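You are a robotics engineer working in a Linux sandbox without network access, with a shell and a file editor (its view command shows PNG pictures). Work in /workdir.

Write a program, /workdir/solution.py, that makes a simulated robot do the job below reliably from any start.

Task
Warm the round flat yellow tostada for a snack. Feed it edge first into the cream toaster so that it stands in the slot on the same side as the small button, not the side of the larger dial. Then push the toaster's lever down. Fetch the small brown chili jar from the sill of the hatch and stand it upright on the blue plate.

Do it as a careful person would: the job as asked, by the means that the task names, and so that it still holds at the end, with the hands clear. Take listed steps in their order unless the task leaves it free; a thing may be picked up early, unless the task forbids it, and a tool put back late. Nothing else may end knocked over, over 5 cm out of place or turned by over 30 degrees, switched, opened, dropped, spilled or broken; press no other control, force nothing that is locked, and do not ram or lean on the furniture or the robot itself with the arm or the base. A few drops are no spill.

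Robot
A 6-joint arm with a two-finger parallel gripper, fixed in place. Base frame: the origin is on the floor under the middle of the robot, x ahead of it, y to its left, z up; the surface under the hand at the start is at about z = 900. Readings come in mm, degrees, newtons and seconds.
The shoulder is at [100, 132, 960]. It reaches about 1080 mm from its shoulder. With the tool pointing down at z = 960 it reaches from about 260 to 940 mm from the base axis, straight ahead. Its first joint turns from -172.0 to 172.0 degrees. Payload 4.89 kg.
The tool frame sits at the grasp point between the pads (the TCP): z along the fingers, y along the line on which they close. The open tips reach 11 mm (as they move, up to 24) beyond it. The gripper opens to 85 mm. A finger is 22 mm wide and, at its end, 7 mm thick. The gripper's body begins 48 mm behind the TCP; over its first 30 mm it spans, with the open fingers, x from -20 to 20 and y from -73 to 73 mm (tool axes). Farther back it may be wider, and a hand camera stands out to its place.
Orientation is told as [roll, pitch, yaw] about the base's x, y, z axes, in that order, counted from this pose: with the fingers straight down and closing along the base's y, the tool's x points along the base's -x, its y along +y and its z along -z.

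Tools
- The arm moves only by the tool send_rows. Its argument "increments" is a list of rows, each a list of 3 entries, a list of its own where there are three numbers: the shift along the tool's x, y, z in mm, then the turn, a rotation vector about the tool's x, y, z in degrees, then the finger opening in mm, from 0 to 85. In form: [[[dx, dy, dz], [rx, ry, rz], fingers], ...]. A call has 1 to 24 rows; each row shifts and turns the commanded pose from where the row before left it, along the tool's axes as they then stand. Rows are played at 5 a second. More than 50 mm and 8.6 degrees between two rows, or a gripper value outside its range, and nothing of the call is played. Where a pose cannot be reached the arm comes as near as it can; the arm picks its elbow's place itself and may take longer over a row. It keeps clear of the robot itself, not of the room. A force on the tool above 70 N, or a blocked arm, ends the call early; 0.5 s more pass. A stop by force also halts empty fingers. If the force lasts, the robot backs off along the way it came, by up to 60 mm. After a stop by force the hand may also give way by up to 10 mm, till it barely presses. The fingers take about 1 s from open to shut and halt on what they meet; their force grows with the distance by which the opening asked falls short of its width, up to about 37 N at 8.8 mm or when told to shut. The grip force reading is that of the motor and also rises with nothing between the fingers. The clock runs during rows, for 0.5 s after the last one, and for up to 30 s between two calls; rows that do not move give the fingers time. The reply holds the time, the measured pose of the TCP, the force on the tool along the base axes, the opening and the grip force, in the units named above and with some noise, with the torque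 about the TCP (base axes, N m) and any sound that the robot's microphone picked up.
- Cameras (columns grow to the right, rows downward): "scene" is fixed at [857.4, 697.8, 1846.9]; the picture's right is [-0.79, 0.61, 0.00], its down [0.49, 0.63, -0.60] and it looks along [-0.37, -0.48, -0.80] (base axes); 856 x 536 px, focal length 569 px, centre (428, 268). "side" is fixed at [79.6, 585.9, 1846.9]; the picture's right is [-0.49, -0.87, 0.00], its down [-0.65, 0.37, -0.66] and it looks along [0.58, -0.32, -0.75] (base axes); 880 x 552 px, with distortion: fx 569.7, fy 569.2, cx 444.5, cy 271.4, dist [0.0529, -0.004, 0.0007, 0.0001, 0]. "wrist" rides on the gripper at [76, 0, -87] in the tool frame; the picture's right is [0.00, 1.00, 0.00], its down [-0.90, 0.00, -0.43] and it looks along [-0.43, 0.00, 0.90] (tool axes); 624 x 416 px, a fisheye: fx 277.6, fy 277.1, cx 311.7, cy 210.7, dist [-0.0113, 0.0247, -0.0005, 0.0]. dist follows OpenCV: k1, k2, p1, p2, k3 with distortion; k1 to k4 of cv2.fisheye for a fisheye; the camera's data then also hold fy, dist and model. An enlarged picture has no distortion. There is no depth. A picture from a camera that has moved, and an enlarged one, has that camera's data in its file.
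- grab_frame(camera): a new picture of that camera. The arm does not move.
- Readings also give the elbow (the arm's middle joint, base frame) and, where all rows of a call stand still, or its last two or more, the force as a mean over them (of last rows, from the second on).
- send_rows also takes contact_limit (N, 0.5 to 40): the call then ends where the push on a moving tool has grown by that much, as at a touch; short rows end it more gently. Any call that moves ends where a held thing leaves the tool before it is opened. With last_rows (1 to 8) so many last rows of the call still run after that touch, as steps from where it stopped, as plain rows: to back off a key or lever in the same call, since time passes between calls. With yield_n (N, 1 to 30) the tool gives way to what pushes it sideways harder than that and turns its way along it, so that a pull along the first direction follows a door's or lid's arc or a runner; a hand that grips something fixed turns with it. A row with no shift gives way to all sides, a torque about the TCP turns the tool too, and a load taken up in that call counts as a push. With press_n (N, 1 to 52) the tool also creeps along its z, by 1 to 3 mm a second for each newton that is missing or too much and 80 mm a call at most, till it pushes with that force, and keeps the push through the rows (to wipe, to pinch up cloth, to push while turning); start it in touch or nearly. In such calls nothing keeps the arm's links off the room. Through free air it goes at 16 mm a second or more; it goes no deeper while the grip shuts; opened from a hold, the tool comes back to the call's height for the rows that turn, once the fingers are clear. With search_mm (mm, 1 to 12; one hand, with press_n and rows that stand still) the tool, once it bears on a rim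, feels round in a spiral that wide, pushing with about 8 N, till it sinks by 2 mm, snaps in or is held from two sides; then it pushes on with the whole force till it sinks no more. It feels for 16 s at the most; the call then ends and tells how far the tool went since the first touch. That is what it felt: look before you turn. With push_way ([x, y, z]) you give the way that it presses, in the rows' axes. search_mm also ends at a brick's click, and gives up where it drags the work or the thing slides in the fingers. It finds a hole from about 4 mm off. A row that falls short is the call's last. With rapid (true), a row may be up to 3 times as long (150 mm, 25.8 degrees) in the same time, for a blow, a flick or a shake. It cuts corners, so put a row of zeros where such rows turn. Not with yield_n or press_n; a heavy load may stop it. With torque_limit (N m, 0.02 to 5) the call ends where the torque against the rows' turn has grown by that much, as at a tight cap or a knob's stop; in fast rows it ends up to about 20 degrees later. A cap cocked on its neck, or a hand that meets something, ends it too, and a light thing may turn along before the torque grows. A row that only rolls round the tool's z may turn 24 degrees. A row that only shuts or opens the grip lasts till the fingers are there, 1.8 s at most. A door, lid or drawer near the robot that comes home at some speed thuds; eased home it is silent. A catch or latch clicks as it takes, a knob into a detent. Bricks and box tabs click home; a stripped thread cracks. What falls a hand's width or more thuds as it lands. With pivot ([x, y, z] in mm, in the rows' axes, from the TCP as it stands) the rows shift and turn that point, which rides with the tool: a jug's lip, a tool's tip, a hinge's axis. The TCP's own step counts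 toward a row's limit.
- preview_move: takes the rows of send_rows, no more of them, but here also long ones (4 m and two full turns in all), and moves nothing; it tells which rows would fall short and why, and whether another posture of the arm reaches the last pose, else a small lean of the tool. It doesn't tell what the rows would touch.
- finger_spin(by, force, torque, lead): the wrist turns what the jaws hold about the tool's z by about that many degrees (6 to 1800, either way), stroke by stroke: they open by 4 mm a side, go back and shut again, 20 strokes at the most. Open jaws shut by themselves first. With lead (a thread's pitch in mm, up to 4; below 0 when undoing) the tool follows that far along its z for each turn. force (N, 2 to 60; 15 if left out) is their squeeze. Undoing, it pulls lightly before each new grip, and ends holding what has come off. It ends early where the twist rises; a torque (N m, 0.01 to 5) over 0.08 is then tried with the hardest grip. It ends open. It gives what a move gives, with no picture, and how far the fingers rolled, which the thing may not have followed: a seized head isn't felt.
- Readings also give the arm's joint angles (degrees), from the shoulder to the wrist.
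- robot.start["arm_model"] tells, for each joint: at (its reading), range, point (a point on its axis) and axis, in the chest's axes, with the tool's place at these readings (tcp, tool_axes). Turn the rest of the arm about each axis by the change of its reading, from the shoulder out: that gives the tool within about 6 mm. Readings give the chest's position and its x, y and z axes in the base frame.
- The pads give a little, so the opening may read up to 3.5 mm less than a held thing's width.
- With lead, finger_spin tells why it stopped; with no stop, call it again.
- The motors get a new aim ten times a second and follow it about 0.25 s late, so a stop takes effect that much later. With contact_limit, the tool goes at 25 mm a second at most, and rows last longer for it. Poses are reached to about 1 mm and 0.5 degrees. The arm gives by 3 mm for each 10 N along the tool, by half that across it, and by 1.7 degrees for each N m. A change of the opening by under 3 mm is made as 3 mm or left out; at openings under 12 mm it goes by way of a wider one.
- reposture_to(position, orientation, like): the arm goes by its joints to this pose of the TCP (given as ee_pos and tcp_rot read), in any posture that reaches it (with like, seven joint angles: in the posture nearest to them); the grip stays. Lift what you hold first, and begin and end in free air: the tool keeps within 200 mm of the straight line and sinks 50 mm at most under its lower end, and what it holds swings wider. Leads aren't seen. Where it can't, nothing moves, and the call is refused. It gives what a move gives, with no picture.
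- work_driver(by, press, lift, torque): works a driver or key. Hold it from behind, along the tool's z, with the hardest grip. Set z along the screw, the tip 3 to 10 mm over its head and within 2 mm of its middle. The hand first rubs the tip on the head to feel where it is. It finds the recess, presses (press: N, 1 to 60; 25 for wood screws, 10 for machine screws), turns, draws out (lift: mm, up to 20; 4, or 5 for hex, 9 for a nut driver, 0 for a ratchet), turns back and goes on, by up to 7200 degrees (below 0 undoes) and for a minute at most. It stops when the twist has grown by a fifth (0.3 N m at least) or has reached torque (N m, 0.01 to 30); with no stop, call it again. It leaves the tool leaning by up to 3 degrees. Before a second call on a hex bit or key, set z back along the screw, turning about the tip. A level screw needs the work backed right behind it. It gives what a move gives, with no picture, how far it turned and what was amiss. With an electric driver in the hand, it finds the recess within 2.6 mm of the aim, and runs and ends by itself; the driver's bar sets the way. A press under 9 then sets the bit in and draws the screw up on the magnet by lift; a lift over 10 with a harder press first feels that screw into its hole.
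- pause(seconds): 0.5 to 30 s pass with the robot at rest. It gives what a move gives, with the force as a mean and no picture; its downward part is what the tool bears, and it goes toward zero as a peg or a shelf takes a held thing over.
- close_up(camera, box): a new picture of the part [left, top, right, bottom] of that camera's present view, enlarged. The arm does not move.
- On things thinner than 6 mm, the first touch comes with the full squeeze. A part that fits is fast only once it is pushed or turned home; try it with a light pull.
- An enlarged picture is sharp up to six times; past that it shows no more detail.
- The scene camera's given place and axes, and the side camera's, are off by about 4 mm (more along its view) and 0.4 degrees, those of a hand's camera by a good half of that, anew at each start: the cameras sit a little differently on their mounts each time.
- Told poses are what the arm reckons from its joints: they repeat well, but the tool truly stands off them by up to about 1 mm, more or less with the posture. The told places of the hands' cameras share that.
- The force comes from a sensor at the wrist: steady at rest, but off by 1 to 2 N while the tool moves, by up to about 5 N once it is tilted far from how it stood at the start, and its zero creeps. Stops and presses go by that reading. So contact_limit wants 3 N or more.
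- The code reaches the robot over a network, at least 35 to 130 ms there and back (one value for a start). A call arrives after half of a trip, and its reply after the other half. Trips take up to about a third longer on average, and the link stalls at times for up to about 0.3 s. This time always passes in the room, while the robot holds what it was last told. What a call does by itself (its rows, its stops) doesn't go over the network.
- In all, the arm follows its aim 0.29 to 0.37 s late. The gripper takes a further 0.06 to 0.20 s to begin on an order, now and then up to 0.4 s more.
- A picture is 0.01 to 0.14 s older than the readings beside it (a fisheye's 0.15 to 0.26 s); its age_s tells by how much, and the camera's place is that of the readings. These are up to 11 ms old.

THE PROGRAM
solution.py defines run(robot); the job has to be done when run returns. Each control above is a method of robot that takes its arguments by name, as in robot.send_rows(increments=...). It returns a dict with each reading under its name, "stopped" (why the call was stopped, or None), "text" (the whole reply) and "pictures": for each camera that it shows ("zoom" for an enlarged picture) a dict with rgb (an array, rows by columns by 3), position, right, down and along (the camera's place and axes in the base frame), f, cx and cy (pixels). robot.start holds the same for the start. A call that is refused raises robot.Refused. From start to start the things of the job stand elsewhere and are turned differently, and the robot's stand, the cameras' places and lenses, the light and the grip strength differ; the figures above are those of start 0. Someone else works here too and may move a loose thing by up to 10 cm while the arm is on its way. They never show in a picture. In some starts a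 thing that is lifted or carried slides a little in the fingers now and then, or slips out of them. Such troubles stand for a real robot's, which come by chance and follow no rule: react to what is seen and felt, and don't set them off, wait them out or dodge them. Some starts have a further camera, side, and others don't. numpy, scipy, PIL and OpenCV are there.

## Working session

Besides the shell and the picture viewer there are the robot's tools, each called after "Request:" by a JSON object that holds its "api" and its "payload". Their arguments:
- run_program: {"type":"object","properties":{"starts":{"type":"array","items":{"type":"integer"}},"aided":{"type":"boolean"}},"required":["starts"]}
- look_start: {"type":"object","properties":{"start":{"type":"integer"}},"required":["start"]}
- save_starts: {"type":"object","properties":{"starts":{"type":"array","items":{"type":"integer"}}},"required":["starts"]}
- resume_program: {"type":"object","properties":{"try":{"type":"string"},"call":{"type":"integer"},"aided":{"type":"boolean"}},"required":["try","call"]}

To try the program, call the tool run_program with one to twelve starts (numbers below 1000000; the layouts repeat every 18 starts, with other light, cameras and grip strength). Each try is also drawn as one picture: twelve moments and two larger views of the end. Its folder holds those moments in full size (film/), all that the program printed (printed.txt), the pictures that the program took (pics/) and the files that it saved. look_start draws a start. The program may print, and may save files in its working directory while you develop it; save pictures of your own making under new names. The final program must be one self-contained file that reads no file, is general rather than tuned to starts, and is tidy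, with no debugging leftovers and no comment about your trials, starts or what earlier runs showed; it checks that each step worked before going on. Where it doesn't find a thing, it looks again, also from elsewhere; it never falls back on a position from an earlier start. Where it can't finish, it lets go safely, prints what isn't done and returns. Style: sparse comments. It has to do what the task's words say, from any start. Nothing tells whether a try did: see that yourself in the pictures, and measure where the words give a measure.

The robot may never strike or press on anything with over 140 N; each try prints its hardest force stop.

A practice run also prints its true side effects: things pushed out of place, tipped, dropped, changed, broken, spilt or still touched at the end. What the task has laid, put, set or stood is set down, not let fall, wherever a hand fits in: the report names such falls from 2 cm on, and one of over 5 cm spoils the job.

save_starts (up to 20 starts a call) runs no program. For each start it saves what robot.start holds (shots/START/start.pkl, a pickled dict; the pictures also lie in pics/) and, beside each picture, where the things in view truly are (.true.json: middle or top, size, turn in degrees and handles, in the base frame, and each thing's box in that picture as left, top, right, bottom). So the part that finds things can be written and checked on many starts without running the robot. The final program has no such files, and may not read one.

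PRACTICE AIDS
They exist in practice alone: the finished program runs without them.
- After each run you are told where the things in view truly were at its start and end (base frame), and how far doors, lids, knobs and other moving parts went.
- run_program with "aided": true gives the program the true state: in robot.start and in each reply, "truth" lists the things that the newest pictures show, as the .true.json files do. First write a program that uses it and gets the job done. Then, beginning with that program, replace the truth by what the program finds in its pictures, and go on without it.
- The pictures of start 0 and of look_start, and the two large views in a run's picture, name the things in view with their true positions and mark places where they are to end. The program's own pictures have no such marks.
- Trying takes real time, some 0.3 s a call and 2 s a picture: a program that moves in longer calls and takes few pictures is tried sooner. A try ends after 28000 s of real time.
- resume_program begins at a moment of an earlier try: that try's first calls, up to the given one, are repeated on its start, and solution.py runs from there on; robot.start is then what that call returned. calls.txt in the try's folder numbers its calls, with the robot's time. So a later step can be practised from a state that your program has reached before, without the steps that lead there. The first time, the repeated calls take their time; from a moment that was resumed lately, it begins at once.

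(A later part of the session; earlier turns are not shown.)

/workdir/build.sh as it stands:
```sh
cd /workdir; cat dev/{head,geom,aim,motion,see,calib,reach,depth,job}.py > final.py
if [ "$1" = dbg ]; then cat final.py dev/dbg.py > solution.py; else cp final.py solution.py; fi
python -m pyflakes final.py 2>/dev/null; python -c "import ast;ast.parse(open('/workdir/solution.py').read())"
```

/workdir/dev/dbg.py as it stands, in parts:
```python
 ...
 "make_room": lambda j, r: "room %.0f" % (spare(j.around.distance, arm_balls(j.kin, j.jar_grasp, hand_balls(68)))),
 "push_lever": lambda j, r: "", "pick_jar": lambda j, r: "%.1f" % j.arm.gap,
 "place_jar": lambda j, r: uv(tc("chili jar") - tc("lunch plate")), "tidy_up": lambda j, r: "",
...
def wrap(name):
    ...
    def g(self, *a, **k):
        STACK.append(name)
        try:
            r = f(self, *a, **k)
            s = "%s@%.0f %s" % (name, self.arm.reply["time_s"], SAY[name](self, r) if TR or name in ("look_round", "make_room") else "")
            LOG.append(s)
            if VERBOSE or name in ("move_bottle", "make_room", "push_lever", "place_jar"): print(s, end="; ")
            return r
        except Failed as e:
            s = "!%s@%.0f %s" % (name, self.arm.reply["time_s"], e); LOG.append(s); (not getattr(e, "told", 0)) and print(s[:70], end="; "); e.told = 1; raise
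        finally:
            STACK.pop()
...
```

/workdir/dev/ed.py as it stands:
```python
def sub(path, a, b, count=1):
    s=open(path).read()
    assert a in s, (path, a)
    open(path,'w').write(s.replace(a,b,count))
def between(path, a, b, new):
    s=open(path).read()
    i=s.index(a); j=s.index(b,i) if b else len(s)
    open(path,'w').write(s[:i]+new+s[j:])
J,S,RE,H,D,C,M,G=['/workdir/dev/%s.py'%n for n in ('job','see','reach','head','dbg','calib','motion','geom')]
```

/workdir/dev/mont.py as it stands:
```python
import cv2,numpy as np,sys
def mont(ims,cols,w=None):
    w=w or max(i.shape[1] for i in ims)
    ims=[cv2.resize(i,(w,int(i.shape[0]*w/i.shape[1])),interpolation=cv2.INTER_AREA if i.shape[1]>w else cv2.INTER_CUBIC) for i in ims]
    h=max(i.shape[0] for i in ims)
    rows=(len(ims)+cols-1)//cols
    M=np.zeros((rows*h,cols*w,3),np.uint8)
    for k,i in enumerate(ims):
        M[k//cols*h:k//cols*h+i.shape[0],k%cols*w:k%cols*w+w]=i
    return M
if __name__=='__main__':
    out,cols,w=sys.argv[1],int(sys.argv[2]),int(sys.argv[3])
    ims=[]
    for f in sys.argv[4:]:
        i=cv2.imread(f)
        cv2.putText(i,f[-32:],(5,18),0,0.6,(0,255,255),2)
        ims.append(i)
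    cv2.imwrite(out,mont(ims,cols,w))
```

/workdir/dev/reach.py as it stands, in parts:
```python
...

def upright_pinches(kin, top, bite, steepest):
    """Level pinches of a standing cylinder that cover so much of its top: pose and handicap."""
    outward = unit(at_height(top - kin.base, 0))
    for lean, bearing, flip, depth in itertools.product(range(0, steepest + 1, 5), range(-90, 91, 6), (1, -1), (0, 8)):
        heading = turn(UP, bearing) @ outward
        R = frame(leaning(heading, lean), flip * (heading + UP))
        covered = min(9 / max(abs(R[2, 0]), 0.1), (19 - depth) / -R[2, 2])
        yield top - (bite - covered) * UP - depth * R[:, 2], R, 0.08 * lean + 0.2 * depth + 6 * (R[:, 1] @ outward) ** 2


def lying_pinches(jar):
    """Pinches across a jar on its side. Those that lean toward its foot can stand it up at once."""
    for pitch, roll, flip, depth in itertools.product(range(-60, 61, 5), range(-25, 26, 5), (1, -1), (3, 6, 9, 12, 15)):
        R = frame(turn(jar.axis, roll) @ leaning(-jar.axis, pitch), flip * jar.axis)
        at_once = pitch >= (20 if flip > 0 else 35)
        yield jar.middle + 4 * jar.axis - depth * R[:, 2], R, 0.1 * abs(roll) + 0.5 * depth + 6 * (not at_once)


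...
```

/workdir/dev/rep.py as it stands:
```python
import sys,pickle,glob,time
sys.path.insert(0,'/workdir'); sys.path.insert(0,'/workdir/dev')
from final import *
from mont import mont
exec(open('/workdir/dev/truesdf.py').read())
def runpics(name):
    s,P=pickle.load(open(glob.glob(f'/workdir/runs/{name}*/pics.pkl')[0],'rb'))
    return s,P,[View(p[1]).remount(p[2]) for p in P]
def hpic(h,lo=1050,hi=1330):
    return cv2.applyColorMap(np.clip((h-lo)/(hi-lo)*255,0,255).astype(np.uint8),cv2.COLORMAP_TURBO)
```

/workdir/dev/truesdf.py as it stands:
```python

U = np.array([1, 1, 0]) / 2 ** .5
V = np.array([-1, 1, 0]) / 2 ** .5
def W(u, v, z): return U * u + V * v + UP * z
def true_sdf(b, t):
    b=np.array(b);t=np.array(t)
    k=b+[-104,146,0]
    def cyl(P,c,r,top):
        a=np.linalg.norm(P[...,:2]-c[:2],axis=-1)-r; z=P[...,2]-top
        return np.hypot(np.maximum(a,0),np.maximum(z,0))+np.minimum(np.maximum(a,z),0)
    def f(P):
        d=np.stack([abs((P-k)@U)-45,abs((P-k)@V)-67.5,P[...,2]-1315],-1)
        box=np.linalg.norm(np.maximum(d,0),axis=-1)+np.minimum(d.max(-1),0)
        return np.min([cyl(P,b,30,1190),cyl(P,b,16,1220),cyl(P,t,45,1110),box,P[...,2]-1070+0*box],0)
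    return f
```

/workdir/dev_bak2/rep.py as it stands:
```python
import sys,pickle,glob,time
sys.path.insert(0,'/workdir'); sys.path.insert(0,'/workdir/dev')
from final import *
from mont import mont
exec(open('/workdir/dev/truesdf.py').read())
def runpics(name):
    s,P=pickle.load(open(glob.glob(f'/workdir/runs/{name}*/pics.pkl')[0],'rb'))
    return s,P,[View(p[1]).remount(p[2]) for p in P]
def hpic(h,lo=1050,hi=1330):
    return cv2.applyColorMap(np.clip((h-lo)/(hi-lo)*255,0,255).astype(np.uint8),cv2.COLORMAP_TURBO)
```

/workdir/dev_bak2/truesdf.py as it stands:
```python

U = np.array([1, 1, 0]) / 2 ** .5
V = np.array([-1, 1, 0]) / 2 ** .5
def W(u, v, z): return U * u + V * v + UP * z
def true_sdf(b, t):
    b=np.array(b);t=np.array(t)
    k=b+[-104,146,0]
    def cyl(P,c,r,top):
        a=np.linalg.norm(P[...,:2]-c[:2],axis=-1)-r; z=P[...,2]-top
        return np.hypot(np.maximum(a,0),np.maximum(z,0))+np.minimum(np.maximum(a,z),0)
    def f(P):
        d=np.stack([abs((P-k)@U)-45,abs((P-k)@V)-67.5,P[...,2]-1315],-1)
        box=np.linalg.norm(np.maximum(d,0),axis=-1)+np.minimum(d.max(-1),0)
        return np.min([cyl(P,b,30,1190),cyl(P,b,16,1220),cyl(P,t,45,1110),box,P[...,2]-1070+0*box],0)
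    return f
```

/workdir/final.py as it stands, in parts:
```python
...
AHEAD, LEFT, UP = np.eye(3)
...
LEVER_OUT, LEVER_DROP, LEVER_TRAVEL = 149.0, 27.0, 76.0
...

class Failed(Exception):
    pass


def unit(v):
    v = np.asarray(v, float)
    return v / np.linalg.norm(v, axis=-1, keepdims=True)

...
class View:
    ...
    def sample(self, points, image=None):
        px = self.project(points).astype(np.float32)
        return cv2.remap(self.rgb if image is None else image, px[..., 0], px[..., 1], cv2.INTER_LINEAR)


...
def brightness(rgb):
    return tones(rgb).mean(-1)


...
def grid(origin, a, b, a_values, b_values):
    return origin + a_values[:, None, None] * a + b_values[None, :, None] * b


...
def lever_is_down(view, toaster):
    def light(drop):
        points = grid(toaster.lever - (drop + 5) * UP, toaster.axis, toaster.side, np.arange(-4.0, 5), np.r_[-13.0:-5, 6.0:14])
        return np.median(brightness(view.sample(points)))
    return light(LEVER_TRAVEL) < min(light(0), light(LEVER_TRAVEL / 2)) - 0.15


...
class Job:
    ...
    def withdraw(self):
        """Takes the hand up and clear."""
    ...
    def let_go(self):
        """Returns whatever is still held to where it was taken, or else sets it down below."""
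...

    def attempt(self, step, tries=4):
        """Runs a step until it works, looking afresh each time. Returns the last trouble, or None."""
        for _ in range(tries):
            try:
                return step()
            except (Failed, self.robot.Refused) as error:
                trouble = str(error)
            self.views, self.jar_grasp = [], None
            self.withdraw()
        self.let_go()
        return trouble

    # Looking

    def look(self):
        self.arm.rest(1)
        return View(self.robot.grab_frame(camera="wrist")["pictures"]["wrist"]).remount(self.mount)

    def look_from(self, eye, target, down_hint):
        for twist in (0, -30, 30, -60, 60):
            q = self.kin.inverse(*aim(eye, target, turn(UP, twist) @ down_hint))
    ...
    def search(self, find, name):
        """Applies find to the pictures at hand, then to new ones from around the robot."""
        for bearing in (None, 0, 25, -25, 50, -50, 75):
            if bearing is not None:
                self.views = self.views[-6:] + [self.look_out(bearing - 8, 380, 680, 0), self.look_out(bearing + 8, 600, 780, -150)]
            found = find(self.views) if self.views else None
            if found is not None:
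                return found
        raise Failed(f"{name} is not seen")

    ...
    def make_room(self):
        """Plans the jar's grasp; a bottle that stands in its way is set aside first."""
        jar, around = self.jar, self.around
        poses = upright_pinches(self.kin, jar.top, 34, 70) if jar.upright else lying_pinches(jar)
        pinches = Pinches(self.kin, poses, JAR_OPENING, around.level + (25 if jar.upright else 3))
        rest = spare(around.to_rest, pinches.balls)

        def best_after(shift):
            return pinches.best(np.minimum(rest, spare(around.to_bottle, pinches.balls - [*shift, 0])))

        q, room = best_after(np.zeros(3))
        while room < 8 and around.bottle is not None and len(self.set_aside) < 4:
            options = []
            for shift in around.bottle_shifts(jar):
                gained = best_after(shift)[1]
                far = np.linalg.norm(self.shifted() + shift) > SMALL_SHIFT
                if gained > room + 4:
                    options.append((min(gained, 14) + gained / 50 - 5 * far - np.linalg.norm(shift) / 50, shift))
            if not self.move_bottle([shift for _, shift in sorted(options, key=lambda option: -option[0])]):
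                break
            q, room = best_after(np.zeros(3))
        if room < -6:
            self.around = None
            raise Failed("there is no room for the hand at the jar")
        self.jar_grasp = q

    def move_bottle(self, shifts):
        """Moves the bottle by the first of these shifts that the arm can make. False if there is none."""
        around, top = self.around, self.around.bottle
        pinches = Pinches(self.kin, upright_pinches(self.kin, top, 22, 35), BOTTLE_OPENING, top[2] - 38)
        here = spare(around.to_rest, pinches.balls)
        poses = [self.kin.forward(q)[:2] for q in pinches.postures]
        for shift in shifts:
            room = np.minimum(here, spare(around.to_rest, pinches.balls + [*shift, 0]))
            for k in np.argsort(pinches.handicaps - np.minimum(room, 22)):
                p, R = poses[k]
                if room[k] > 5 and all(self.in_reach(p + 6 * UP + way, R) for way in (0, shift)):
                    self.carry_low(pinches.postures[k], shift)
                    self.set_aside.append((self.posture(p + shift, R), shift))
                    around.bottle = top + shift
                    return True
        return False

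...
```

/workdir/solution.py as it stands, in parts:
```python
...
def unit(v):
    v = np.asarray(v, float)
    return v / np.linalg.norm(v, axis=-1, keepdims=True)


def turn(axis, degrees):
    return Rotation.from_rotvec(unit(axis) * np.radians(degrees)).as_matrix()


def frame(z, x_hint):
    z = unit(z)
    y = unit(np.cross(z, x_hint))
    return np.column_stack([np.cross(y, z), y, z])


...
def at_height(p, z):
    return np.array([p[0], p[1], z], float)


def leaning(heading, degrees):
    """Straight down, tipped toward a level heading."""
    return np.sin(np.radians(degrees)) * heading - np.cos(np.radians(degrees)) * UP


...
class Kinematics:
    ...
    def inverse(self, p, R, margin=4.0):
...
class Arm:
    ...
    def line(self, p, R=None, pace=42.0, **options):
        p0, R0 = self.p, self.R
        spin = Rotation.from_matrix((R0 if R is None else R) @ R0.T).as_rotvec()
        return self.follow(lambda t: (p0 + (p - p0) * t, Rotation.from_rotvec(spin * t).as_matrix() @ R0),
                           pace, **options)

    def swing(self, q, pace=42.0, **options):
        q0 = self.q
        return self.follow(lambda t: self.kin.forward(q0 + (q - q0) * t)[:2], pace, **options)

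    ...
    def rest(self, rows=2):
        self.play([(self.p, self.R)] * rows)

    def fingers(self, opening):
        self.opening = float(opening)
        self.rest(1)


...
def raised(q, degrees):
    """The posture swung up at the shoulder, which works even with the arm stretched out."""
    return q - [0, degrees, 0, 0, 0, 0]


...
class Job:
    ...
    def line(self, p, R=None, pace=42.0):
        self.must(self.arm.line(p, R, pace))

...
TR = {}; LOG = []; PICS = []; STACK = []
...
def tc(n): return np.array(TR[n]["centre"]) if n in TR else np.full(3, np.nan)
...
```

View /tmp/a.png

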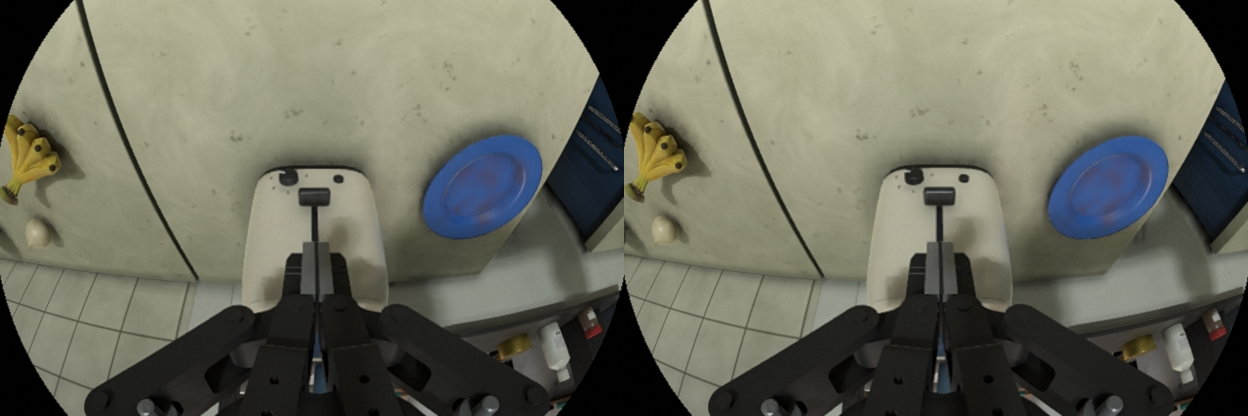

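```bash
cd /workdir && cat > /tmp/a.py <<'E'
exec(open('/workdir/dev/rep.py').read())
import os
for name in sorted(glob.glob('/workdir/runs/01[246]*/pics.pkl')):
    name=name.split('/')[-2]
    s,P,W=runpics(name)
    for i,p in enumerate(P):
        if p[0][-1:]==['push_lever'] or p[0][-1:]==['study_toaster']:
            tr=p[5].get('toaster lever')
            if not tr: continue
            h=np.array(tr['handles'][0],float); 
            if p[0][-1]=='study_toaster' and abs(np.linalg.norm(W[i].pos-h)-240)>25: continue
            lever=h+tr['now']*UP
            def light(drop):
                pts=grid(lever-(drop+5)*UP,U,V,np.arange(-4.,5),np.r_[-13.:-5,6.:14])
                return np.median(brightness(W[i].sample(pts)))
            print(name,p[0][-1][:5],tr['now'],np.round([light(d) for d in (0,19,38,57,76,95)],2))
E
python3 /tmp/a.py
```

```text
014_start36 study -0.0 [3.94 3.97 4.2  4.61 4.72 4.79]
014_start36 study -0.0 [4.17 5.02 5.1  5.14 5.16 5.15]
014_start36 push_ 75.4 [4.27 4.73 5.05 4.97 4.   5.06]
014_start37 study -0.0 [3.82 3.94 4.38 4.58 4.59 4.65]
014_start37 study -0.0 [4.12 4.89 5.01 5.03 5.04 5.02]
014_start37 push_ 75.4 [4.4  4.95 5.05 4.78 3.94 5.09]
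014_start38 study -0.0 [4.3  4.36 4.74 4.97 4.96 4.95]
014_start38 study -0.0 [4.53 5.28 5.35 5.38 5.38 5.38]
014_start38 push_ 75.4 [4.5  5.17 5.33 5.22 4.23 5.33]
014_start39 study -0.0 [3.94 3.94 3.98 4.33 4.58 4.69]
014_start39 study -0.0 [4.25 5.1  5.18 5.2  5.2  5.19]
014_start39 push_ 75.5 [4.51 4.58 5.21 5.12 4.02 4.82]
014_start40 study -0.0 [3.74 3.78 4.1  4.37 4.46 4.55]
014_start40 study -0.0 [4.21 4.95 5.05 5.07 5.07 5.05]
014_start40 push_ 75.4 [4.13 4.77 4.91 4.78 3.78 4.89]
014_start41 study -0.0 [4.22 4.26 4.65 4.91 5.01 5.03]
014_start41 study -0.0 [4.41 5.23 5.32 5.34 5.36 5.35]
014_start41 push_ 75.4 [4.65 5.24 5.29 5.17 4.17 5.31]
014_start42 study -0.0 [3.78 3.8  3.91 4.23 4.46 4.59]
014_start42 study -0.0 [4.29 4.98 5.08 5.12 5.13 5.12]
014_start42 push_ 75.5 [4.26 4.85 4.99 4.91 3.96 5.01]
014_start43 study -0.0 [4.26 4.33 4.72 4.86 4.88 4.92]
014_start43 study -0.0 [4.47 5.22 5.3  5.33 5.34 5.33]
014_start43 push_ 75.4 [4.62 5.12 5.27 5.17 4.26 5.3 ]
014_start44 study -0.0 [3.97 4.09 4.54 4.67 4.67 4.7 ]
014_start44 study -0.0 [4.32 5.07 5.15 5.18 5.18 5.17]
014_start44 push_ 75.4 [4.33 4.85 5.11 4.97 4.12 5.12]
016_start45 study -0.0 [3.99 4.01 4.39 4.7  4.76 4.79]
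016_start45 study -0.0 [4.24 5.07 5.18 5.23 5.23 5.22]
016_start45 push_ 75.4 [4.24 4.89 5.17 5.09 3.97 5.18]
016_start46 study -0.0 [4.05 4.08 4.38 4.72 4.78 4.8 ]
016_start46 study -0.0 [4.31 5.14 5.25 5.31 5.32 5.31]
016_start46 push_ 75.4 [4.43 4.79 5.2  5.12 4.23 5.21]
016_start47 study -0.0 [4.11 4.14 4.59 4.79 4.82 4.83]
016_start47 study -0.0 [4.33 5.08 5.19 5.24 5.25 5.24]
016_start47 push_ 75.4 [4.4  4.65 5.14 5.09 4.06 5.18]
016_start48 study -0.0 [4.06 4.08 4.54 4.77 4.81 4.84]
016_start48 study -0.0 [4.42 5.11 5.2  5.25 5.25 5.25]
016_start48 push_ 75.4 [4.34 4.86 5.04 4.94 3.9  5.04]
016_start49 study -0.0 [3.96 4.04 4.52 4.64 4.65 4.71]
016_start49 study -0.0 [4.2  5.01 5.11 5.15 5.16 5.16]
016_start49 push_ 75.4 [4.33 4.82 5.11 5.03 3.99 5.12]
016_start50 study -0.0 [4.1  4.11 4.42 4.78 4.83 4.85]
016_start50 study -0.0 [4.3  5.06 5.2  5.26 5.28 5.28]
016_start50 push_ 75.4 [4.24 4.81 5.03 4.96 4.13 5.08]
016_start50 push_ 75.4 [4.34 4.83 5.06 4.99 4.14 5.12]
016_start51 study -0.0 [3.85 3.88 4.3  4.52 4.54 4.59]
016_start51 study -0.0 [4.23 4.93 5.05 5.11 5.11 5.1 ]
016_start51 push_ 75.4 [4.24 4.69 4.96 4.89 3.97 5.  ]
016_start52 study -0.0 [4.03 4.08 4.37 4.67 4.71 4.77]
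016_start52 study -0.0 [4.34 5.02 5.12 5.16 5.17 5.16]
016_start52 push_ 75.4 [4.37 4.91 5.15 5.07 4.08 5.15]
016_start53 study -0.0 [3.94 3.94 4.04 4.28 4.76 4.77]
016_start53 study -0.0 [4.18 4.92 5.01 5.08 5.09 5.09]
016_start53 push_ 75.4 [4.35 4.73 5.06 5.01 4.02 5.11]
```

```bash
cd /workdir && cat > /tmp/a.py <<'E'
exec(open('/workdir/dev/rep.py').read())
import re
for name in sorted(glob.glob('/workdir/runs/01[46]*/pics.pkl')):
    name=name.split('/')[-2]
    s,P,W=runpics(name)
    for i,p in enumerate(P):
        if p[0][-1:]==['pick_jar']:
            R=p[4]; lean=np.degrees(np.arccos(-R[2,2]))
            print(name,'lean %.0f'%lean,'xup %.2f'%R[2,0],end=' | ')
    print(re.findall(r'\[i jar slid [^\]]*\][^\]]*\]',open(f'/workdir/runs/{name}/printed.txt').read()))
E
python3 /tmp/a.py; for r in 016_start52 016_start47 016_start49; do echo $r; grep -E "pick_jar|place_jar" runs/$r/log.txt | sed -e 's/  */ /g' -e 's/\[ /[/g' -e 's/\. / /g' -e 's/\.\]/]/g' | awk -F'|' '{n=split($2,y,"["); print substr($1,1,100) "[" y[3]}' | tail -16; done
```

```text
014_start36 lean 9 xup -0.15 | 014_start36 lean 19 xup -0.32 | 014_start36 lean 29 xup -0.48 | 014_start36 lean 24 xup -0.40 | []
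014_start37 lean 23 xup -0.39 | []
014_start38 lean 55 xup 0.81 | []
014_start39 lean 46 xup -0.72 | 014_start39 lean 51 xup -0.75 | 014_start39 lean 37 xup 0.60 | 014_start39 lean 44 xup 0.67 | 014_start39 lean 51 xup -0.77 | 014_start39 lean 54 xup -0.79 | 014_start39 lean 46 xup -0.72 | 014_start39 lean 51 xup -0.75 | 014_start39 lean 37 xup -0.60 | 014_start39 lean 43 xup -0.65 | 014_start39 lean 42 xup -0.66 | []
014_start40 lean 13 xup -0.23 | []
014_start41 lean 37 xup -0.60 | 014_start41 lean 45 xup -0.69 | 014_start41 lean 37 xup -0.61 | []
014_start42 lean 23 xup -0.38 | []
014_start43 lean 46 xup -0.72 | 014_start43 lean 50 xup -0.74 | 014_start43 lean 51 xup -0.77 | 014_start43 lean 54 xup -0.79 | 014_start43 lean 51 xup -0.77 | 014_start43 lean 54 xup -0.79 | 014_start43 lean 46 xup -0.72 | 014_start43 lean 50 xup -0.73 | 014_start43 lean 51 xup -0.77 | 014_start43 lean 54 xup -0.79 | 014_start43 lean 51 xup -0.77 | 014_start43 lean 54 xup -0.79 | 014_start43 lean 46 xup -0.72 | 014_start43 lean 50 xup -0.73 | 014_start43 lean 65 xup 0.91 | []
014_start44 lean 4 xup -0.06 | []
016_start45 lean 46 xup 0.72 | []
016_start46 lean 37 xup -0.60 | []
016_start47 lean 37 xup -0.61 | ['[i jar slid [ 9.  1. 24.] +3s dz68]']
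016_start48 lean 38 xup -0.61 | []
016_start49 lean 47 xup 0.73 | 016_start49 lean 47 xup 0.73 | ['[i jar slid [-40.   2.  53.] +3s dz66]', '[i jar slid [-4. -1.  4.] +8s dz126]']
016_start50 lean 39 xup -0.63 | ['[i jar slid [4. 0. 4.] +3s dz69]', '[i jar slid [5. 0. 4.] +5s dz182]']
016_start51 lean 63 xup 0.89 | []
016_start52 lean 47 xup 0.73 | ['[i jar slid [-5.  0.  4.] +10s dz16]', '[i jar slid [-4.  0.  4.] +14s dz-119]']
016_start53 lean 31 xup -0.52 | []
016_start52
 ['pick_jar'] t=182.0 p=[685.8 756.6 1171 ] F=[1 0.1 -0.1] gap=68.5/0 [692 760 1107]/0 
 ['pick_jar'] t=182.9 p=[686 756.4 1171 ] F=[0.6 0.3 0.1] gap=68.5/0 [692 760 1107]/0 
 ['pick_jar'] t=186.1 p=[692.7 761.1 1122.2] F=[0.3 0.3 0.1] gap=68.5/0 [692 760 1107]/0 
 ['pick_jar'] t=188.2 p=[692.7 761 1122.2] F=[0.6 0.1 -0.4] gap=45.0/33 [692 760 1107]/0 
 ['pick_jar'] t=191.2 p=[681.6 753.3 1189.8] F=[0.7 1.1 -1.7] gap=44.3/32 [682 752 1173]/3 
 ['pick_jar'] t=193.1 p=[652 733.1 1302.2] F=[0.4 0 -1.4] gap=44.3/32 [654 733 1285]/10 
pick_jar@193 44.3[
 ['place_jar'] t=198.2 p=[628.4 141.8 1138.1] F=[0.8 1.1 -0.4] gap=44.3/32 [628 140 1117]/2 
 ['place_jar'] t=199.1 p=[628.6 142.1 1138.2] F=[1.1 1.3 -0.7] gap=44.3/32 [628 140 1117]/2 
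 ['place_jar'] t=201.7 p=[636.2 262.6 1002.9] F=[0.2 1.2 -0.8] gap=45.0/33 [636 261 976]/2 
 ['place_jar'] t=202.6 p=[636.2 262.4 1003.2] F=[0.4 1 -0.8] gap=45.0/33 [636 260 976]/2 
 ['place_jar'] t=206.2 p=[636.1 263.1 969.8] F=[1.1 0.3 -0.6] gap=45.0/33 stopped in row 15: the for[636 261 943]/2 
 ['place_jar'] t=207.5 p=[636.1 263.1 969.8] F=[0.7 0.1 -0.7] gap=68.8/0 [636 260 942]/0 
 ['place_jar'] t=209.4 p=[634.7 241.4 1041.5] F=[0.7 1.3 0.9] gap=68.8/0 [636 260 942]/0 
 ['place_jar'] t=211.3 p=[627 141.3 1138.9] F=[1.1 0.8 -0.9] gap=68.8/0 [636 260 942]/0 
place_jar@211 (-2.1 -0.7 30.0)[
016_start47
 ['pick_jar'] t=175.2 p=[688.2 736 1176.6] F=[0.1 0.2 -0.1] gap=68.0/0 [696 742 1107]/0 
 ['pick_jar'] t=176.2 p=[688.2 736 1176.6] F=[0.4 0.2 -0.1] gap=68.0/0 [696 742 1107]/0 
 ['pick_jar'] t=179.6 p=[693.8 741.6 1129 ] F=[0.2 0.4 -0.1] gap=68.0/0 [696 742 1107]/0 
 ['pick_jar'] t=181.8 p=[693.8 741.6 1129.3] F=[0.7 0 0 ] gap=44.8/37 [695 743 1108]/1 
 ['pick_jar'] t=184.8 p=[683.9 731.9 1196.9] F=[0.8 0.4 -1.8] gap=45.2/36 [690 741 1151]/3 
 ['pick_jar'] t=187.1 p=[654.8 708.7 1312.2] F=[0.3 0.3 -1.1] gap=45.2/37 [665 721 1268]/10 
pick_jar@187 45.2[
 ['place_jar'] t=192.3 p=[620 99.8 1159.5] F=[0.7 0.3 -0.8] gap=44.8/36 [622 107 1111]/2 
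 ['place_jar'] t=193.3 p=[620.2 99.9 1159.6] F=[0.8 0.6 -1.2] gap=44.8/37 [622 107 1111]/2 
 ['place_jar'] t=195.8 p=[655.2 189.3 1007.8] F=[0.4 0.5 -0.9] gap=44.8/37 [657 196 959]/2 
 ['place_jar'] t=196.8 p=[655.2 189.2 1008 ] F=[0.4 0.7 -0.9] gap=44.8/37 [657 196 959]/2 
 ['place_jar'] t=199.3 p=[655.8 189.6 991.9] F=[0.4 0.5 0 ] gap=44.8/37 stopped in row 9: the force [657 197 943]/2 
 ['place_jar'] t=200.9 p=[655.8 189.6 991.9] F=[0.5 0.4 -0.1] gap=68.4/0 [657 195 942]/0 
 ['place_jar'] t=202.9 p=[649.9 172.4 1066.2] F=[0.7 0.6 -0.1] gap=68.4/0 [657 195 942]/0 
 ['place_jar'] t=204.7 p=[624 99.2 1161.3] F=[1 0.9 -0.6] gap=68.4/0 [657 195 942]/0 
place_jar@205 (1.4 1.4 30.0)[
016_start49
 ['pick_jar'] t=228.0 p=[694.6 756.3 1170.6] F=[-0.1 -0.1 -0.2] gap=68.5/0 [702 759 1107]/0 
 ['pick_jar'] t=231.4 p=[702 759.9 1122.3] F=[-0.7 -0.7 0.2] gap=68.5/0 [702 759 1107]/0 
 ['pick_jar'] t=233.5 p=[701.9 759.9 1122.6] F=[-0.3 -0.7 0.3] gap=44.4/34 [702 759 1108]/0 
 ['pick_jar'] t=236.4 p=[691.5 754 1190 ] F=[-0.6 -0.5 -1.5] gap=44.4/34 [692 753 1175]/4 
 ['pick_jar'] t=238.3 p=[661.1 733.1 1304.9] F=[-0.6 -0.3 -1.8] gap=44.4/35 [663 734 1290]/11 
pick_jar@238 44.4[
 ['place_jar'] t=242.0 p=[766.7 332.9 1248.9] F=[-0.8 0 -0.6] gap=44.4/35 [768 329 1229]/11 
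 ['place_jar'] t=245.7 p=[526.9 21.2 1138.5] F=[-0.3 -0.5 -1 ] gap=44.4/34 [527 20 1118]/0 
 ['place_jar'] t=246.6 p=[527.2 21.2 1138.4] F=[-0.2 -0.4 -1 ] gap=44.4/35 [527 20 1118]/0 
 ['place_jar'] t=249.2 p=[552.3 139.4 1003.7] F=[-0.7 -0.8 -0.4] gap=44.4/34 [552 139 983]/0 
 ['place_jar'] t=250.1 p=[552.3 139.2 1003.8] F=[-0.6 -0.6 -0.4] gap=44.4/35 [552 139 983]/0 
 ['place_jar'] t=254.2 p=[552.4 138.9 963.1] F=[0 0.2 0 ] gap=44.4/35 stopped in row 17: the force o[552 138 943]/0 
 ['place_jar'] t=255.5 p=[552.4 138.9 963.1] F=[0 -0.3 0.1] gap=68.5/0 [552 138 942]/0 
 ['place_jar'] t=257.4 p=[548 118.7 1034.1] F=[-0.4 -0.1 -0.2] gap=68.5/0 [552 138 942]/0 
 ['place_jar'] t=259.3 p=[527.8 20.5 1139.3] F=[-0.2 0.2 0 ] gap=68.5/0 [552 138 942]/0 
place_jar@259 (-2.1 0.7 30.0)[
```

View /workdir/runs/016_start50/pics/105_wrist.png

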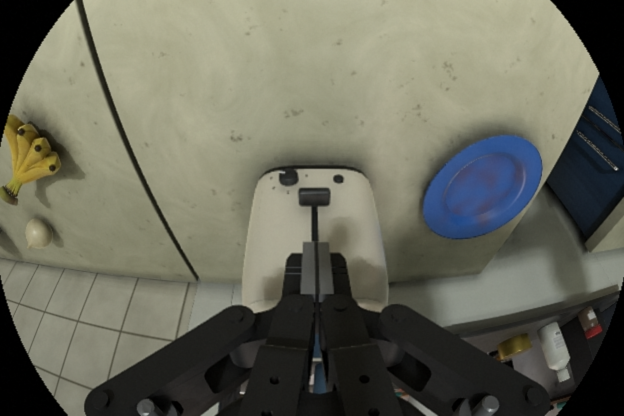

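```bash
cd /workdir && for f in runs/0{0[7-9],1[0-6]}*/printed.txt; do s=$(grep -oE "\[[a-z ]+ slid \[[^]]*\][^]]*\]" $f | tr '\n' ' '); [ -n "$s" ] && echo "$f $s"; done; ls runs | tr '\n' ' '; grep -n "" runs/016_start50/log.txt | grep -E "t=18[0-9]|t=19[0-4]" | cut -c1-250
```

```text
runs/016_start47/printed.txt [i jar slid [ 9.  1. 24.] +3s dz68] 
runs/016_start49/printed.txt [i jar slid [-40.   2.  53.] +3s dz66] [i jar slid [-4. -1.  4.] +8s dz126] 
runs/016_start50/printed.txt [stada slid [12.  0. 10.] +8s dz320] [stada slid [3. 1. 5.] +19s dz275] [i jar slid [4. 0. 4.] +3s dz69] [i jar slid [5. 0. 4.] +5s dz182] 
runs/016_start52/printed.txt [i jar slid [-5.  0.  4.] +10s dz16] [i jar slid [-4.  0.  4.] +14s dz-119] 
002_start13 003_start4 004_start7 005_start18 005_start19 005_start20 005_start21 005_start22 005_start23 005_start24 005_start25 005_start26 006_start27 006_start28 006_start29 006_start30 006_start31 006_start32 006_start33 006_start34 006_start35 007_start8 008_start12 008_start16 008_start7 009_start1 009_start16 009_start7 009_start9 010_start18 010_start22 010_start25 010_start26 010_start27 010_start28 010_start34 010_start7 011_start7 012_start4 013_start7 014_start36 014_start37 014_start38 014_start39 014_start40 014_start41 014_start42 014_start43 014_start44 015_start39 016_start45 016_start46 016_start47 016_start48 016_start49 016_start50 016_start51 016_start52 016_start53 93:  ['pick_jar'] t=180.2 p=[ 483.1  594.3 1131.8] F=[ 0.8 -1.  -0.7] gap=68.4/0  | [ 846.  -18. 1002.]/86 [ 487.  599. 1107.]/0 [ 603.  556. 1145.]/0
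94:  ['pick_jar'] t=182.3 p=[ 483.1  594.3 1132.2] F=[ 1.7 -1.6 -0.7] gap=44.7/36  | [ 846.  -18. 1002.]/86 [ 487.  600. 1108.]/0 [ 603.  556. 1145.]/0
95:  ['pick_jar'] t=185.1 p=[ 482.7  594.  1201. ] F=[ 1.1 -0.8 -1.8] gap=44.7/37  | [ 846.  -18. 1002.]/86 [ 486.  599. 1171.]/1 [ 603.  556. 1145.]/0
96:  ['pick_jar'] t=187.2 p=[ 446.3  561.9 1314. ] F=[ 1.6 -1.  -2.5] gap=44.7/36  | [ 846.  -18. 1002.]/86 [ 453.  570. 1279.]/8 [ 603.  556. 1145.]/0
98:  ['place_jar'] t=190.2 p=[ 532.8  267.4 1217.6] F=[ 0.3 -0.9  0.5] gap=0.0/15 stopped in row 11: the held thing left the tool; the command | [ 846.  -18. 1002.]/86 [540. 456.  23.]/89 [ 603.  556. 1145.]/0
100:  [] t=191.5 p=[ 532.7  267.5 1217.5] F=[ 0.5 -1.1  0.9] gap=0.0/30  | [ 846.  -18. 1002.]/86 [366. 675.  23.]/89 [ 603.  556. 1145.]/0
101:  [] t=193.8 p=[ 454.2  241.1 1345.2] F=[ 0.6 -0.8 -0.9] gap=0.0/30  | [ 846.  -18. 1002.]/86 [291. 749.  23.]/89 [ 603.  556. 1145.]/0
```

View /workdir/runs/016_start50/pics/127_wrist.png

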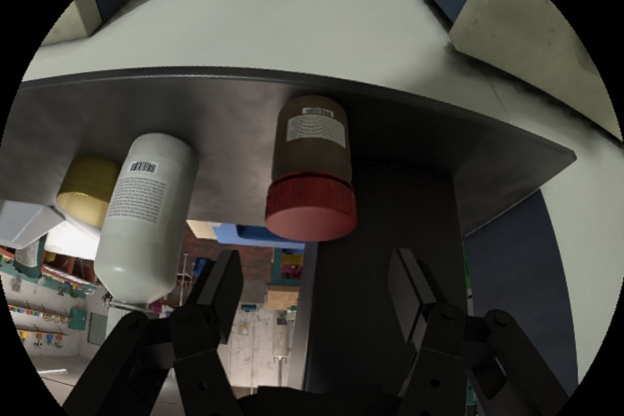

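```bash
cd /workdir && cat dev/resume.py; cat > /tmp/tail.py <<'E'

def run(robot):
    import pickle
    arm = Arm(robot); arm.opening = 0.0
    q0 = arm.q
    goal = arm.kin.inverse(np.array([560., 130, 1140]), turn(UP, -60) @ arm.R)
    def show():
        j = tc("chili jar"); print("t=%.1f" % arm.reply["time_s"], arm.p.round(), (arm.R.T @ (j - arm.p)).round(), TR["chili jar"].get("tilt"), "gap %.1f" % arm.gap, arm.reply["stopped"])
    arm.rest(1); show()
    for k in range(1, 13):
        arm.swing(q0 + (goal - q0) * k / 12, pace=35); show()
        if arm.gap < 5: break
E
bash build.sh dbg; cat /tmp/tail.py >> solution.py
```

```text
def _run(robot):
    s, P = pickle.load(open("/workdir/runs/SRC/pics.pkl", "rb"))
    for k in s:
        if k not in robot.start or k == "pictures": robot.start[k] = s[k]
    TR.update(P[-1][5])
    job = Job(robot)
    job.mount = fit_mount([View(s["pictures"]["wrist"])] + [View(p[1]) for p in P[:6]])
    t = Toaster(lev() + 148.5 * U + 27 * UP, U)
    job.solids["toaster"] = box(t.at(-10, 0, -95), U, (150, 85, 95))
    job.solids["counter"] = box(at_height(lev() + 725 * U, 0), U, (1000, 2000, 924))
    job.solids["sill"] = box(at_height(lev() + 392 * U, 0), U, (112, 2000, 1070))
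    job.jar = Jar(at_height(P[0][5]["chili jar"]["centre"], 1136))
    job.withdraw()
    print(job.attempt(job.serve_jar, tries=7), job.attempt(job.tidy_up))
    job.withdraw()
VERBOSE = True
```

Request:
{"api": "resume_program", "payload": {"try": "016_start50", "call": 109, "aided": true}}

```text
start 50: the program ran to its end; ended at 198 s after 8 calls; force stops 0; side effects: chili jar o1 tipped; chili jar o1 on the floor; chili jar o1 was dropped, not set down; chili jar was let fall 112 cm into its place; picture: runs/017_start50/film.png
truly, at the start (base frame, mm): dry tostada middle [566.0, -243.0, 902.0], turned 61.0 degrees; toaster lever middle [849.0, -42.0, 1026.0], slid to -0.0 (shut 0.0, open 76.0); chili jar middle [487.0, 599.0, 1107.0], turned -45.0 degrees; lunch plate middle [612.0, 105.0, 912.0], turned -107.0 degrees
truly, at the end (base frame, mm): dry tostada middle [846.0, -18.0, 1002.0], turned 54.0 degrees; left toaster slot top [851.0, 0.0, 945.0], turned 45.0 degrees; toaster lever middle [849.0, -42.0, 951.0], slid to 75.4 (shut 0.0, open 76.0); chili jar middle [666.0, 422.0, 37.0], turned -28.0 degrees; lunch plate middle [612.0, 105.0, 912.0], turned -107.0 degrees; vinegar bottle middle [603.0, 556.0, 1145.0], turned -45.0 degrees; yellow tin middle [700.0, 530.0, 1090.0], turned 135.0 degrees; plastic cup middle [873.0, 286.0, 1140.0], turned 135.0 degrees; black wooden block middle [499.0, 703.0, 1197.0], turned 135.0 degrees; small steel pot middle [969.0, 276.0, 1103.0], turned 135.0 degrees; art brush middle [977.0, 203.0, 1208.0], turned 134.0 degrees
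truly, parts that move: toaster lever slides from 0 (shut) to 76 (open) mm: -0 at the start, -0 to 76 on the way, 75.4 at the end; toaster browning dial turns from 0 (shut) to 250 (open) degrees: 100 at the start, 100 to 100 on the way, 100 at the end; top school drawer slides from 0 (shut) to 400 (open) mm: 0 at the start, 0 to 0 on the way, 0 at the end; top baking drawer slides from 0 (shut) to 400 (open) mm: 0 at the start, 0 to 0 on the way, 0 at the end
t=188.1 [ 446.  562. 1314.] [17.  1. 32.] 8 gap 44.7 None
t=189.6 [ 473.  530. 1301.] [17.  0. 33.] 8 gap 44.7 None
t=191.1 [ 495.  496. 1288.] [18.  1. 32.] 8 gap 44.7 None
t=192.5 [ 516.  459. 1272.] [17.  1. 32.] 8 gap 44.7 None
t=194.0 [ 533.  425. 1259.] [17.  1. 32.] 8 gap 44.7 None
t=195.5 [ 547.  387. 1244.] [17.  0. 33.] 7 gap 44.7 None
t=196.9 [ 559.  349. 1230.] [739.  64. 888.] 120 gap 29.7 stopped in row 4: the held thing left the tool; the commanded pose is now the measured one
t=198.4 [ 566.  312. 1215.] [719. 119. 938.] 180 gap 0.0 None
```

```bash
cd /workdir && cat > /tmp/tail.py <<'E'

def run(robot):
    arm = Arm(robot); arm.opening = 68.0
    def show():
        j = tc("chili jar"); print("t=%.1f" % arm.reply["time_s"], arm.p.round(), "%.0f" % (arm.p[2] - j[2]), TR["chili jar"].get("tilt"), "gap %.1f" % arm.gap, (arm.reply["stopped"] or "")[:30], end="; ")
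    R = turn(UP, 0) @ arm.R
    R = frame(leaning(unit(at_height(R[:, 2], 0)), 45), R[:, 0])
    arm.line(np.array([486.5, 599, 1114.]), R, pace=5, contact_limit=5); show()
    arm.fingers(0); show()
    arm.line(arm.p + 80 * UP, pace=8); show()
    arm.swing(raised(arm.q, 11), pace=30); show()
    q0 = arm.q
    goal = arm.kin.inverse(np.array([560., 130, 1140]), turn(UP, -60) @ arm.R)
    for k in range(1, 7):
        arm.swing(q0 + (goal - q0) * k / 6, pace=35); show()
        if arm.gap < 5: break
E
bash build.sh dbg; cat /tmp/tail.py >> solution.py
```

```text
(no output)
```

Request:
{"api": "resume_program", "payload": {"try": "016_start50", "call": 104, "aided": true}}

```text
start 50: the program ran to its end; ended at 195 s after 8 calls; force stops 0; side effects: chili jar o1 tipped; chili jar o1 on the floor; chili jar o1 was dropped, not set down; chili jar was let fall 115 cm into its place; picture: runs/018_start50/film.png
truly, at the start (base frame, mm): dry tostada middle [566.0, -243.0, 902.0], turned 61.0 degrees; toaster lever middle [849.0, -42.0, 1026.0], slid to -0.0 (shut 0.0, open 76.0); chili jar middle [487.0, 599.0, 1107.0], turned -45.0 degrees; lunch plate middle [612.0, 105.0, 912.0], turned -107.0 degrees
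truly, at the end (base frame, mm): dry tostada middle [846.0, -18.0, 1002.0], turned 54.0 degrees; left toaster slot top [851.0, 0.0, 945.0], turned 45.0 degrees; toaster lever middle [849.0, -42.0, 951.0], slid to 75.4 (shut 0.0, open 76.0); chili jar middle [653.0, 418.0, 37.0], turned 36.0 degrees; lunch plate middle [612.0, 105.0, 912.0], turned -107.0 degrees; vinegar bottle middle [603.0, 556.0, 1145.0], turned -45.0 degrees; yellow tin middle [700.0, 530.0, 1090.0], turned 135.0 degrees; plastic cup middle [873.0, 286.0, 1140.0], turned 135.0 degrees; art brush middle [977.0, 203.0, 1208.0], turned 134.0 degrees; small steel pot middle [969.0, 276.0, 1103.0], turned 135.0 degrees; black wooden block middle [499.0, 703.0, 1197.0], turned 135.0 degrees; art brush middle [992.0, 146.0, 1208.0], turned 135.0 degrees
truly, parts that move: toaster lever slides from 0 (shut) to 76 (open) mm: -0 at the start, -0 to 76 on the way, 75.4 at the end; toaster browning dial turns from 0 (shut) to 250 (open) degrees: 100 at the start, 100 to 100 on the way, 100 at the end; top school drawer slides from 0 (shut) to 400 (open) mm: 0 at the start, 0 to 0 on the way, 0 at the end; top baking drawer slides from 0 (shut) to 400 (open) mm: 0 at the start, 0 to 0 on the way, 0 at the end
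t=180.7 [ 487.  599. 1114.] 6 0 gap 68.4 ; t=182.8 [ 487.  599. 1114.] 6 0 gap 44.7 ; [i jar slid [ 4. -0.  5.] +3s dz79] t=186.1 [ 487.  600. 1193.] 12 1 gap 44.4 ; [i jar slid [5. 1. 3.] +5s dz212] t=188.1 [ 444.  563. 1325.] 17 8 gap 44.4 ; t=189.8 [ 494.  497. 1294.] 18 8 gap 44.4 ; t=191.5 [ 533.  427. 1263.] 18 8 gap 44.4 ; t=193.2 [ 560.  352. 1232.] 1163 100 gap 29.7 stopped in row 5: the held thi; t=194.8 [ 572.  276. 1200.] 1163 180 gap 0.0 ;
```

```bash
cd /workdir && python3 - <<'E'
import cv2,numpy as np
a=cv2.imread('runs/016_start50/pics/000_scene.png'); b=cv2.imread('runs/016_start50/pics/000_side.png')
b=cv2.resize(b,(856,536))
cv2.imwrite('/tmp/a.png',np.hstack([a,b]))
E
cat dev/truesdf.py dev/data.py; cat > /tmp/a.py <<'E'
exec(open('/workdir/dev/rep.py').read())
for name in sorted(glob.glob('/workdir/runs/01[46]*/pics.pkl')):
    name=name.split('/')[-2]
    s,P,W=runpics(name)
    tr={}
    for p in P[:16]:
        for k,v in p[5].items(): tr.setdefault(k,v)
    h=np.array(tr['toaster lever']['handles'][0],float)
    def uv(n):
        if n not in tr: return '-'
        d=np.array(tr[n]['centre'])-h; return '(%.0f,%.0f)'%(d@U,d@V)
    b=np.array([100,0,0])-h
    print(name[-2:],int(name[-2:])%18,'base(%.0f,%.0f)'%(b@U,b@V),*[n.split()[-1]+uv(n) for n in ('chili jar','lunch plate','vinegar bottle','black wooden block','yellow tin','plastic cup')])
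E
python3 /tmp/a.py
```

```text
U = np.array([1, 1, 0]) / 2 ** .5
V = np.array([-1, 1, 0]) / 2 ** .5
def W(u, v, z): return U * u + V * v + UP * z
def true_sdf(b, t):
    b=np.array(b);t=np.array(t)
    k=b+[-104,146,0]
    def cyl(P,c,r,top):
        a=np.linalg.norm(P[...,:2]-c[:2],axis=-1)-r; z=P[...,2]-top
        return np.hypot(np.maximum(a,0),np.maximum(z,0))+np.minimum(np.maximum(a,z),0)
    def f(P):
        d=np.stack([abs((P-k)@U)-45,abs((P-k)@V)-67.5,P[...,2]-1315],-1)
        box=np.linalg.norm(np.maximum(d,0),axis=-1)+np.minimum(d.max(-1),0)
        return np.min([cyl(P,b,30,1190),cyl(P,b,16,1220),cyl(P,t,45,1110),box,P[...,2]-1070+0*box],0)
    return f
import pickle,glob
def load(s): return pickle.load(open(glob.glob(f'/workdir/runs/00[56]_start{s+18}/data.pkl')[0],'rb'))
36 0 base(-431,509) jar(337,646) plate(31,304) bottle(419,695) block(449,872) tin(418,510) cup(368,215)
37 1 base(-381,559) jar(477,601) plate(61,263) bottle(368,640) block(398,818) tin(418,510) cup(368,215)
38 2 base(-481,509) jar(340,626) plate(95,248) bottle(312,695) block(342,872) tin(418,510) cup(368,214)
39 3 base(-431,509) jar(461,751) plate(76,286) bottle(313,695) block(343,872) tin(418,510) cup(368,215)
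40 4 base(-381,559) jar(453,618) plate(22,317) bottle(368,665) block(398,842) tin(418,510) cup(368,215)
41 5 base(-431,509) jar(492,618) plate(71,297) bottle(368,615) block(398,793) tin(418,510) cup(368,215)
42 6 base(-381,559) jar(474,603) plate(-15,276) bottle(368,599) block(398,777) tin(418,510) cup(368,215)
43 7 base(-482,459) jar(400,733) plate(74,308) bottle(368,665) block(398,842) tin(418,510) cup(368,215)
44 8 base(-431,509) jar(320,477) plate(-19,327) bottle(368,633) block(397,810) tin(418,510) cup(368,215)
45 9 base(-431,509) jar(479,655) plate(54,245) bottle(368,599) block(397,776) tin(418,510) cup(368,215)
46 10 base(-431,509) jar(470,672) plate(-84,339) bottle(310,694) block(340,872) tin(418,510) cup(368,215)
47 11 base(-481,509) jar(465,612) plate(49,252) bottle(369,638) block(398,815) tin(418,510) cup(368,214)
48 12 base(-481,509) jar(457,600) plate(70,264) bottle(368,619) block(399,796) tin(418,510) cup(368,214)
49 13 base(-481,509) jar(481,614) plate(-62,286) bottle(368,602) block(399,779) tin(418,510) cup(368,214)
50 14 base(-381,559) jar(316,709) plate(55,272) bottle(368,597) block(398,774) tin(418,510) cup(368,215)
51 15 base(-431,509) jar(337,709) plate(25,272) bottle(368,641) block(398,818) tin(418,510) cup(368,215)
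52 16 base(-481,509) jar(475,628) plate(84,315) bottle(368,614) block(398,793) tin(418,510) cup(368,214)
53 17 base(-431,509) jar(414,611) plate(69,273) bottle(338,694) block(368,873) tin(418,510) cup(368,215)
```

View /tmp/a.png

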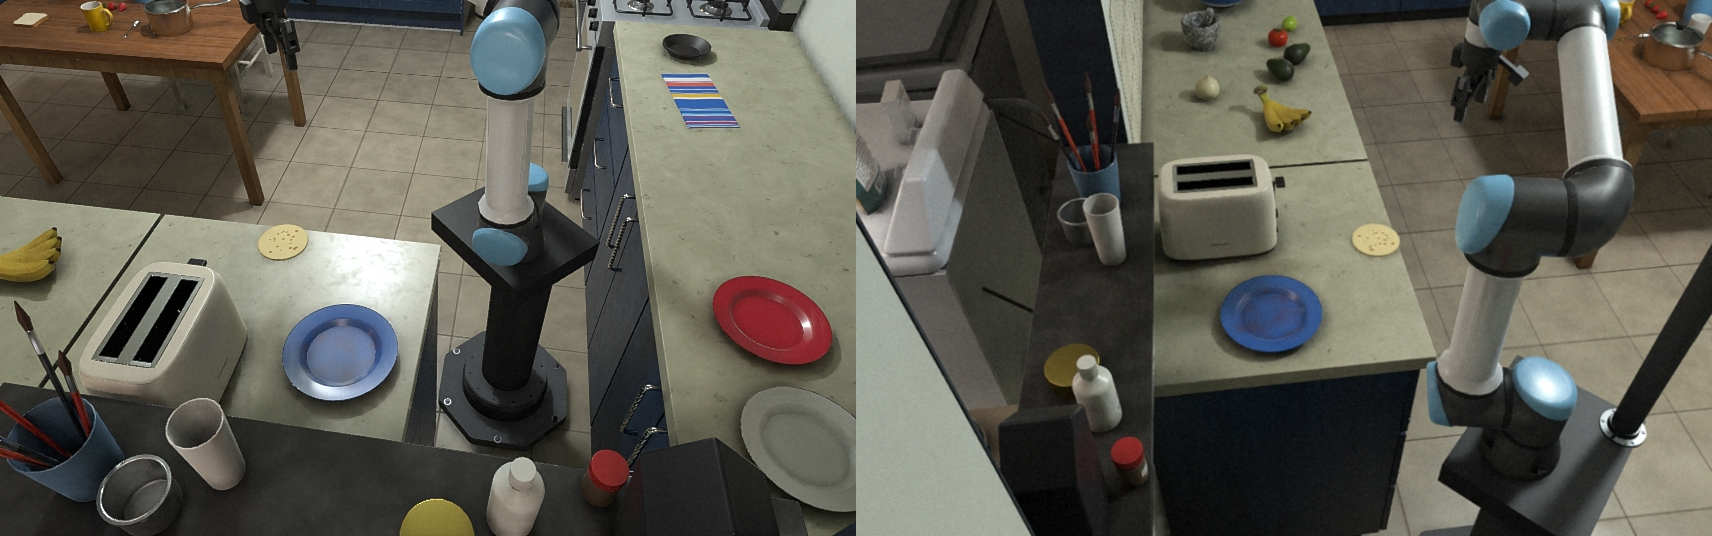

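```bash
cd /workdir && rm -rf dev_bak3 && cp -r dev dev_bak3 && cat > /tmp/e.py <<'E'
exec(open('/workdir/dev/ed.py').read())
sub(S,"    return light(LEVER_TRAVEL) < min(light(0), light(LEVER_TRAVEL / 2)) - 0.15","    return light(LEVER_TRAVEL) < light(LEVER_TRAVEL / 2) - 0.4")
sub(H,"""class Failed(Exception):
    pass
""","""class Failed(Exception):
    pass


class Missing(Failed):
    pass
""")
sub(J,'''        raise Failed(f"{name} is not seen")''','''        raise Missing(f"{name} is not seen")''')
between(J,"    def attempt(self","    # Looking",'''    def attempt(self, step, tries=4):
        """Runs a step until it works, looking afresh each time. Returns the last trouble, or None."""
        troubles = []
        while len(troubles) < tries and sum(isinstance(trouble, Missing) for trouble in troubles) < 2:
            try:
                return step()
            except (Failed, self.robot.Refused) as error:
                troubles.append(error)
            self.views, self.jar_grasp = [], None
            self.withdraw()
        self.let_go()
        return str(troubles[-1])

''')
between(RE,"def upright_pinches","def lying_pinches",'''def upright_pinches(kin, top, bites, steepest):
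    """Level pinches of a standing cylinder that cover so much of its top: pose and handicap."""
    outward = unit(at_height(top - kin.base, 0))
    holds = [(bite, 0) for bite in bites] + [(min(bites), 8)]
    for lean, bearing, flip, (bite, depth) in itertools.product(range(0, steepest + 1, 5), range(-90, 91, 6), (1, -1), holds):
        heading = turn(UP, bearing) @ outward
        R = frame(leaning(heading, lean), flip * (heading + UP))
        covered = min(9 / max(abs(R[2, 0]), 0.1), (19 - depth) / -R[2, 2])
        handicap = 0.08 * lean + 0.2 * depth + 0.7 * (max(bites) - bite) + 6 * (R[:, 1] @ outward) ** 2
        yield top - (bite - covered) * UP - depth * R[:, 2], R, handicap


''')
sub(J,"upright_pinches(self.kin, jar.top, 34, 70)","upright_pinches(self.kin, jar.top, (34, 42), 70)")
sub(J,"upright_pinches(self.kin, top, 22, 35)","upright_pinches(self.kin, top, (22,), 35)")
sub(J,"(25 if jar.upright else 3)","(16 if jar.upright else 3)")
sub(D,'''"pick_jar": lambda j, r: "%.1f" % j.arm.gap,''','''"pick_jar": lambda j, r: "%.1f h%.0f l%.0f" % (j.arm.gap, j.in_hand[0].top[2] - j.in_hand[1][2], np.degrees(np.arccos(-j.in_hand[2][2, 2]))),''')
sub(D,'''("move_bottle", "make_room", "push_lever", "place_jar")''','''("move_bottle", "make_room", "push_lever", "place_jar", "pick_jar")''')
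E
python3 /tmp/e.py && bash build.sh dbg
```

```text
(no output)
```

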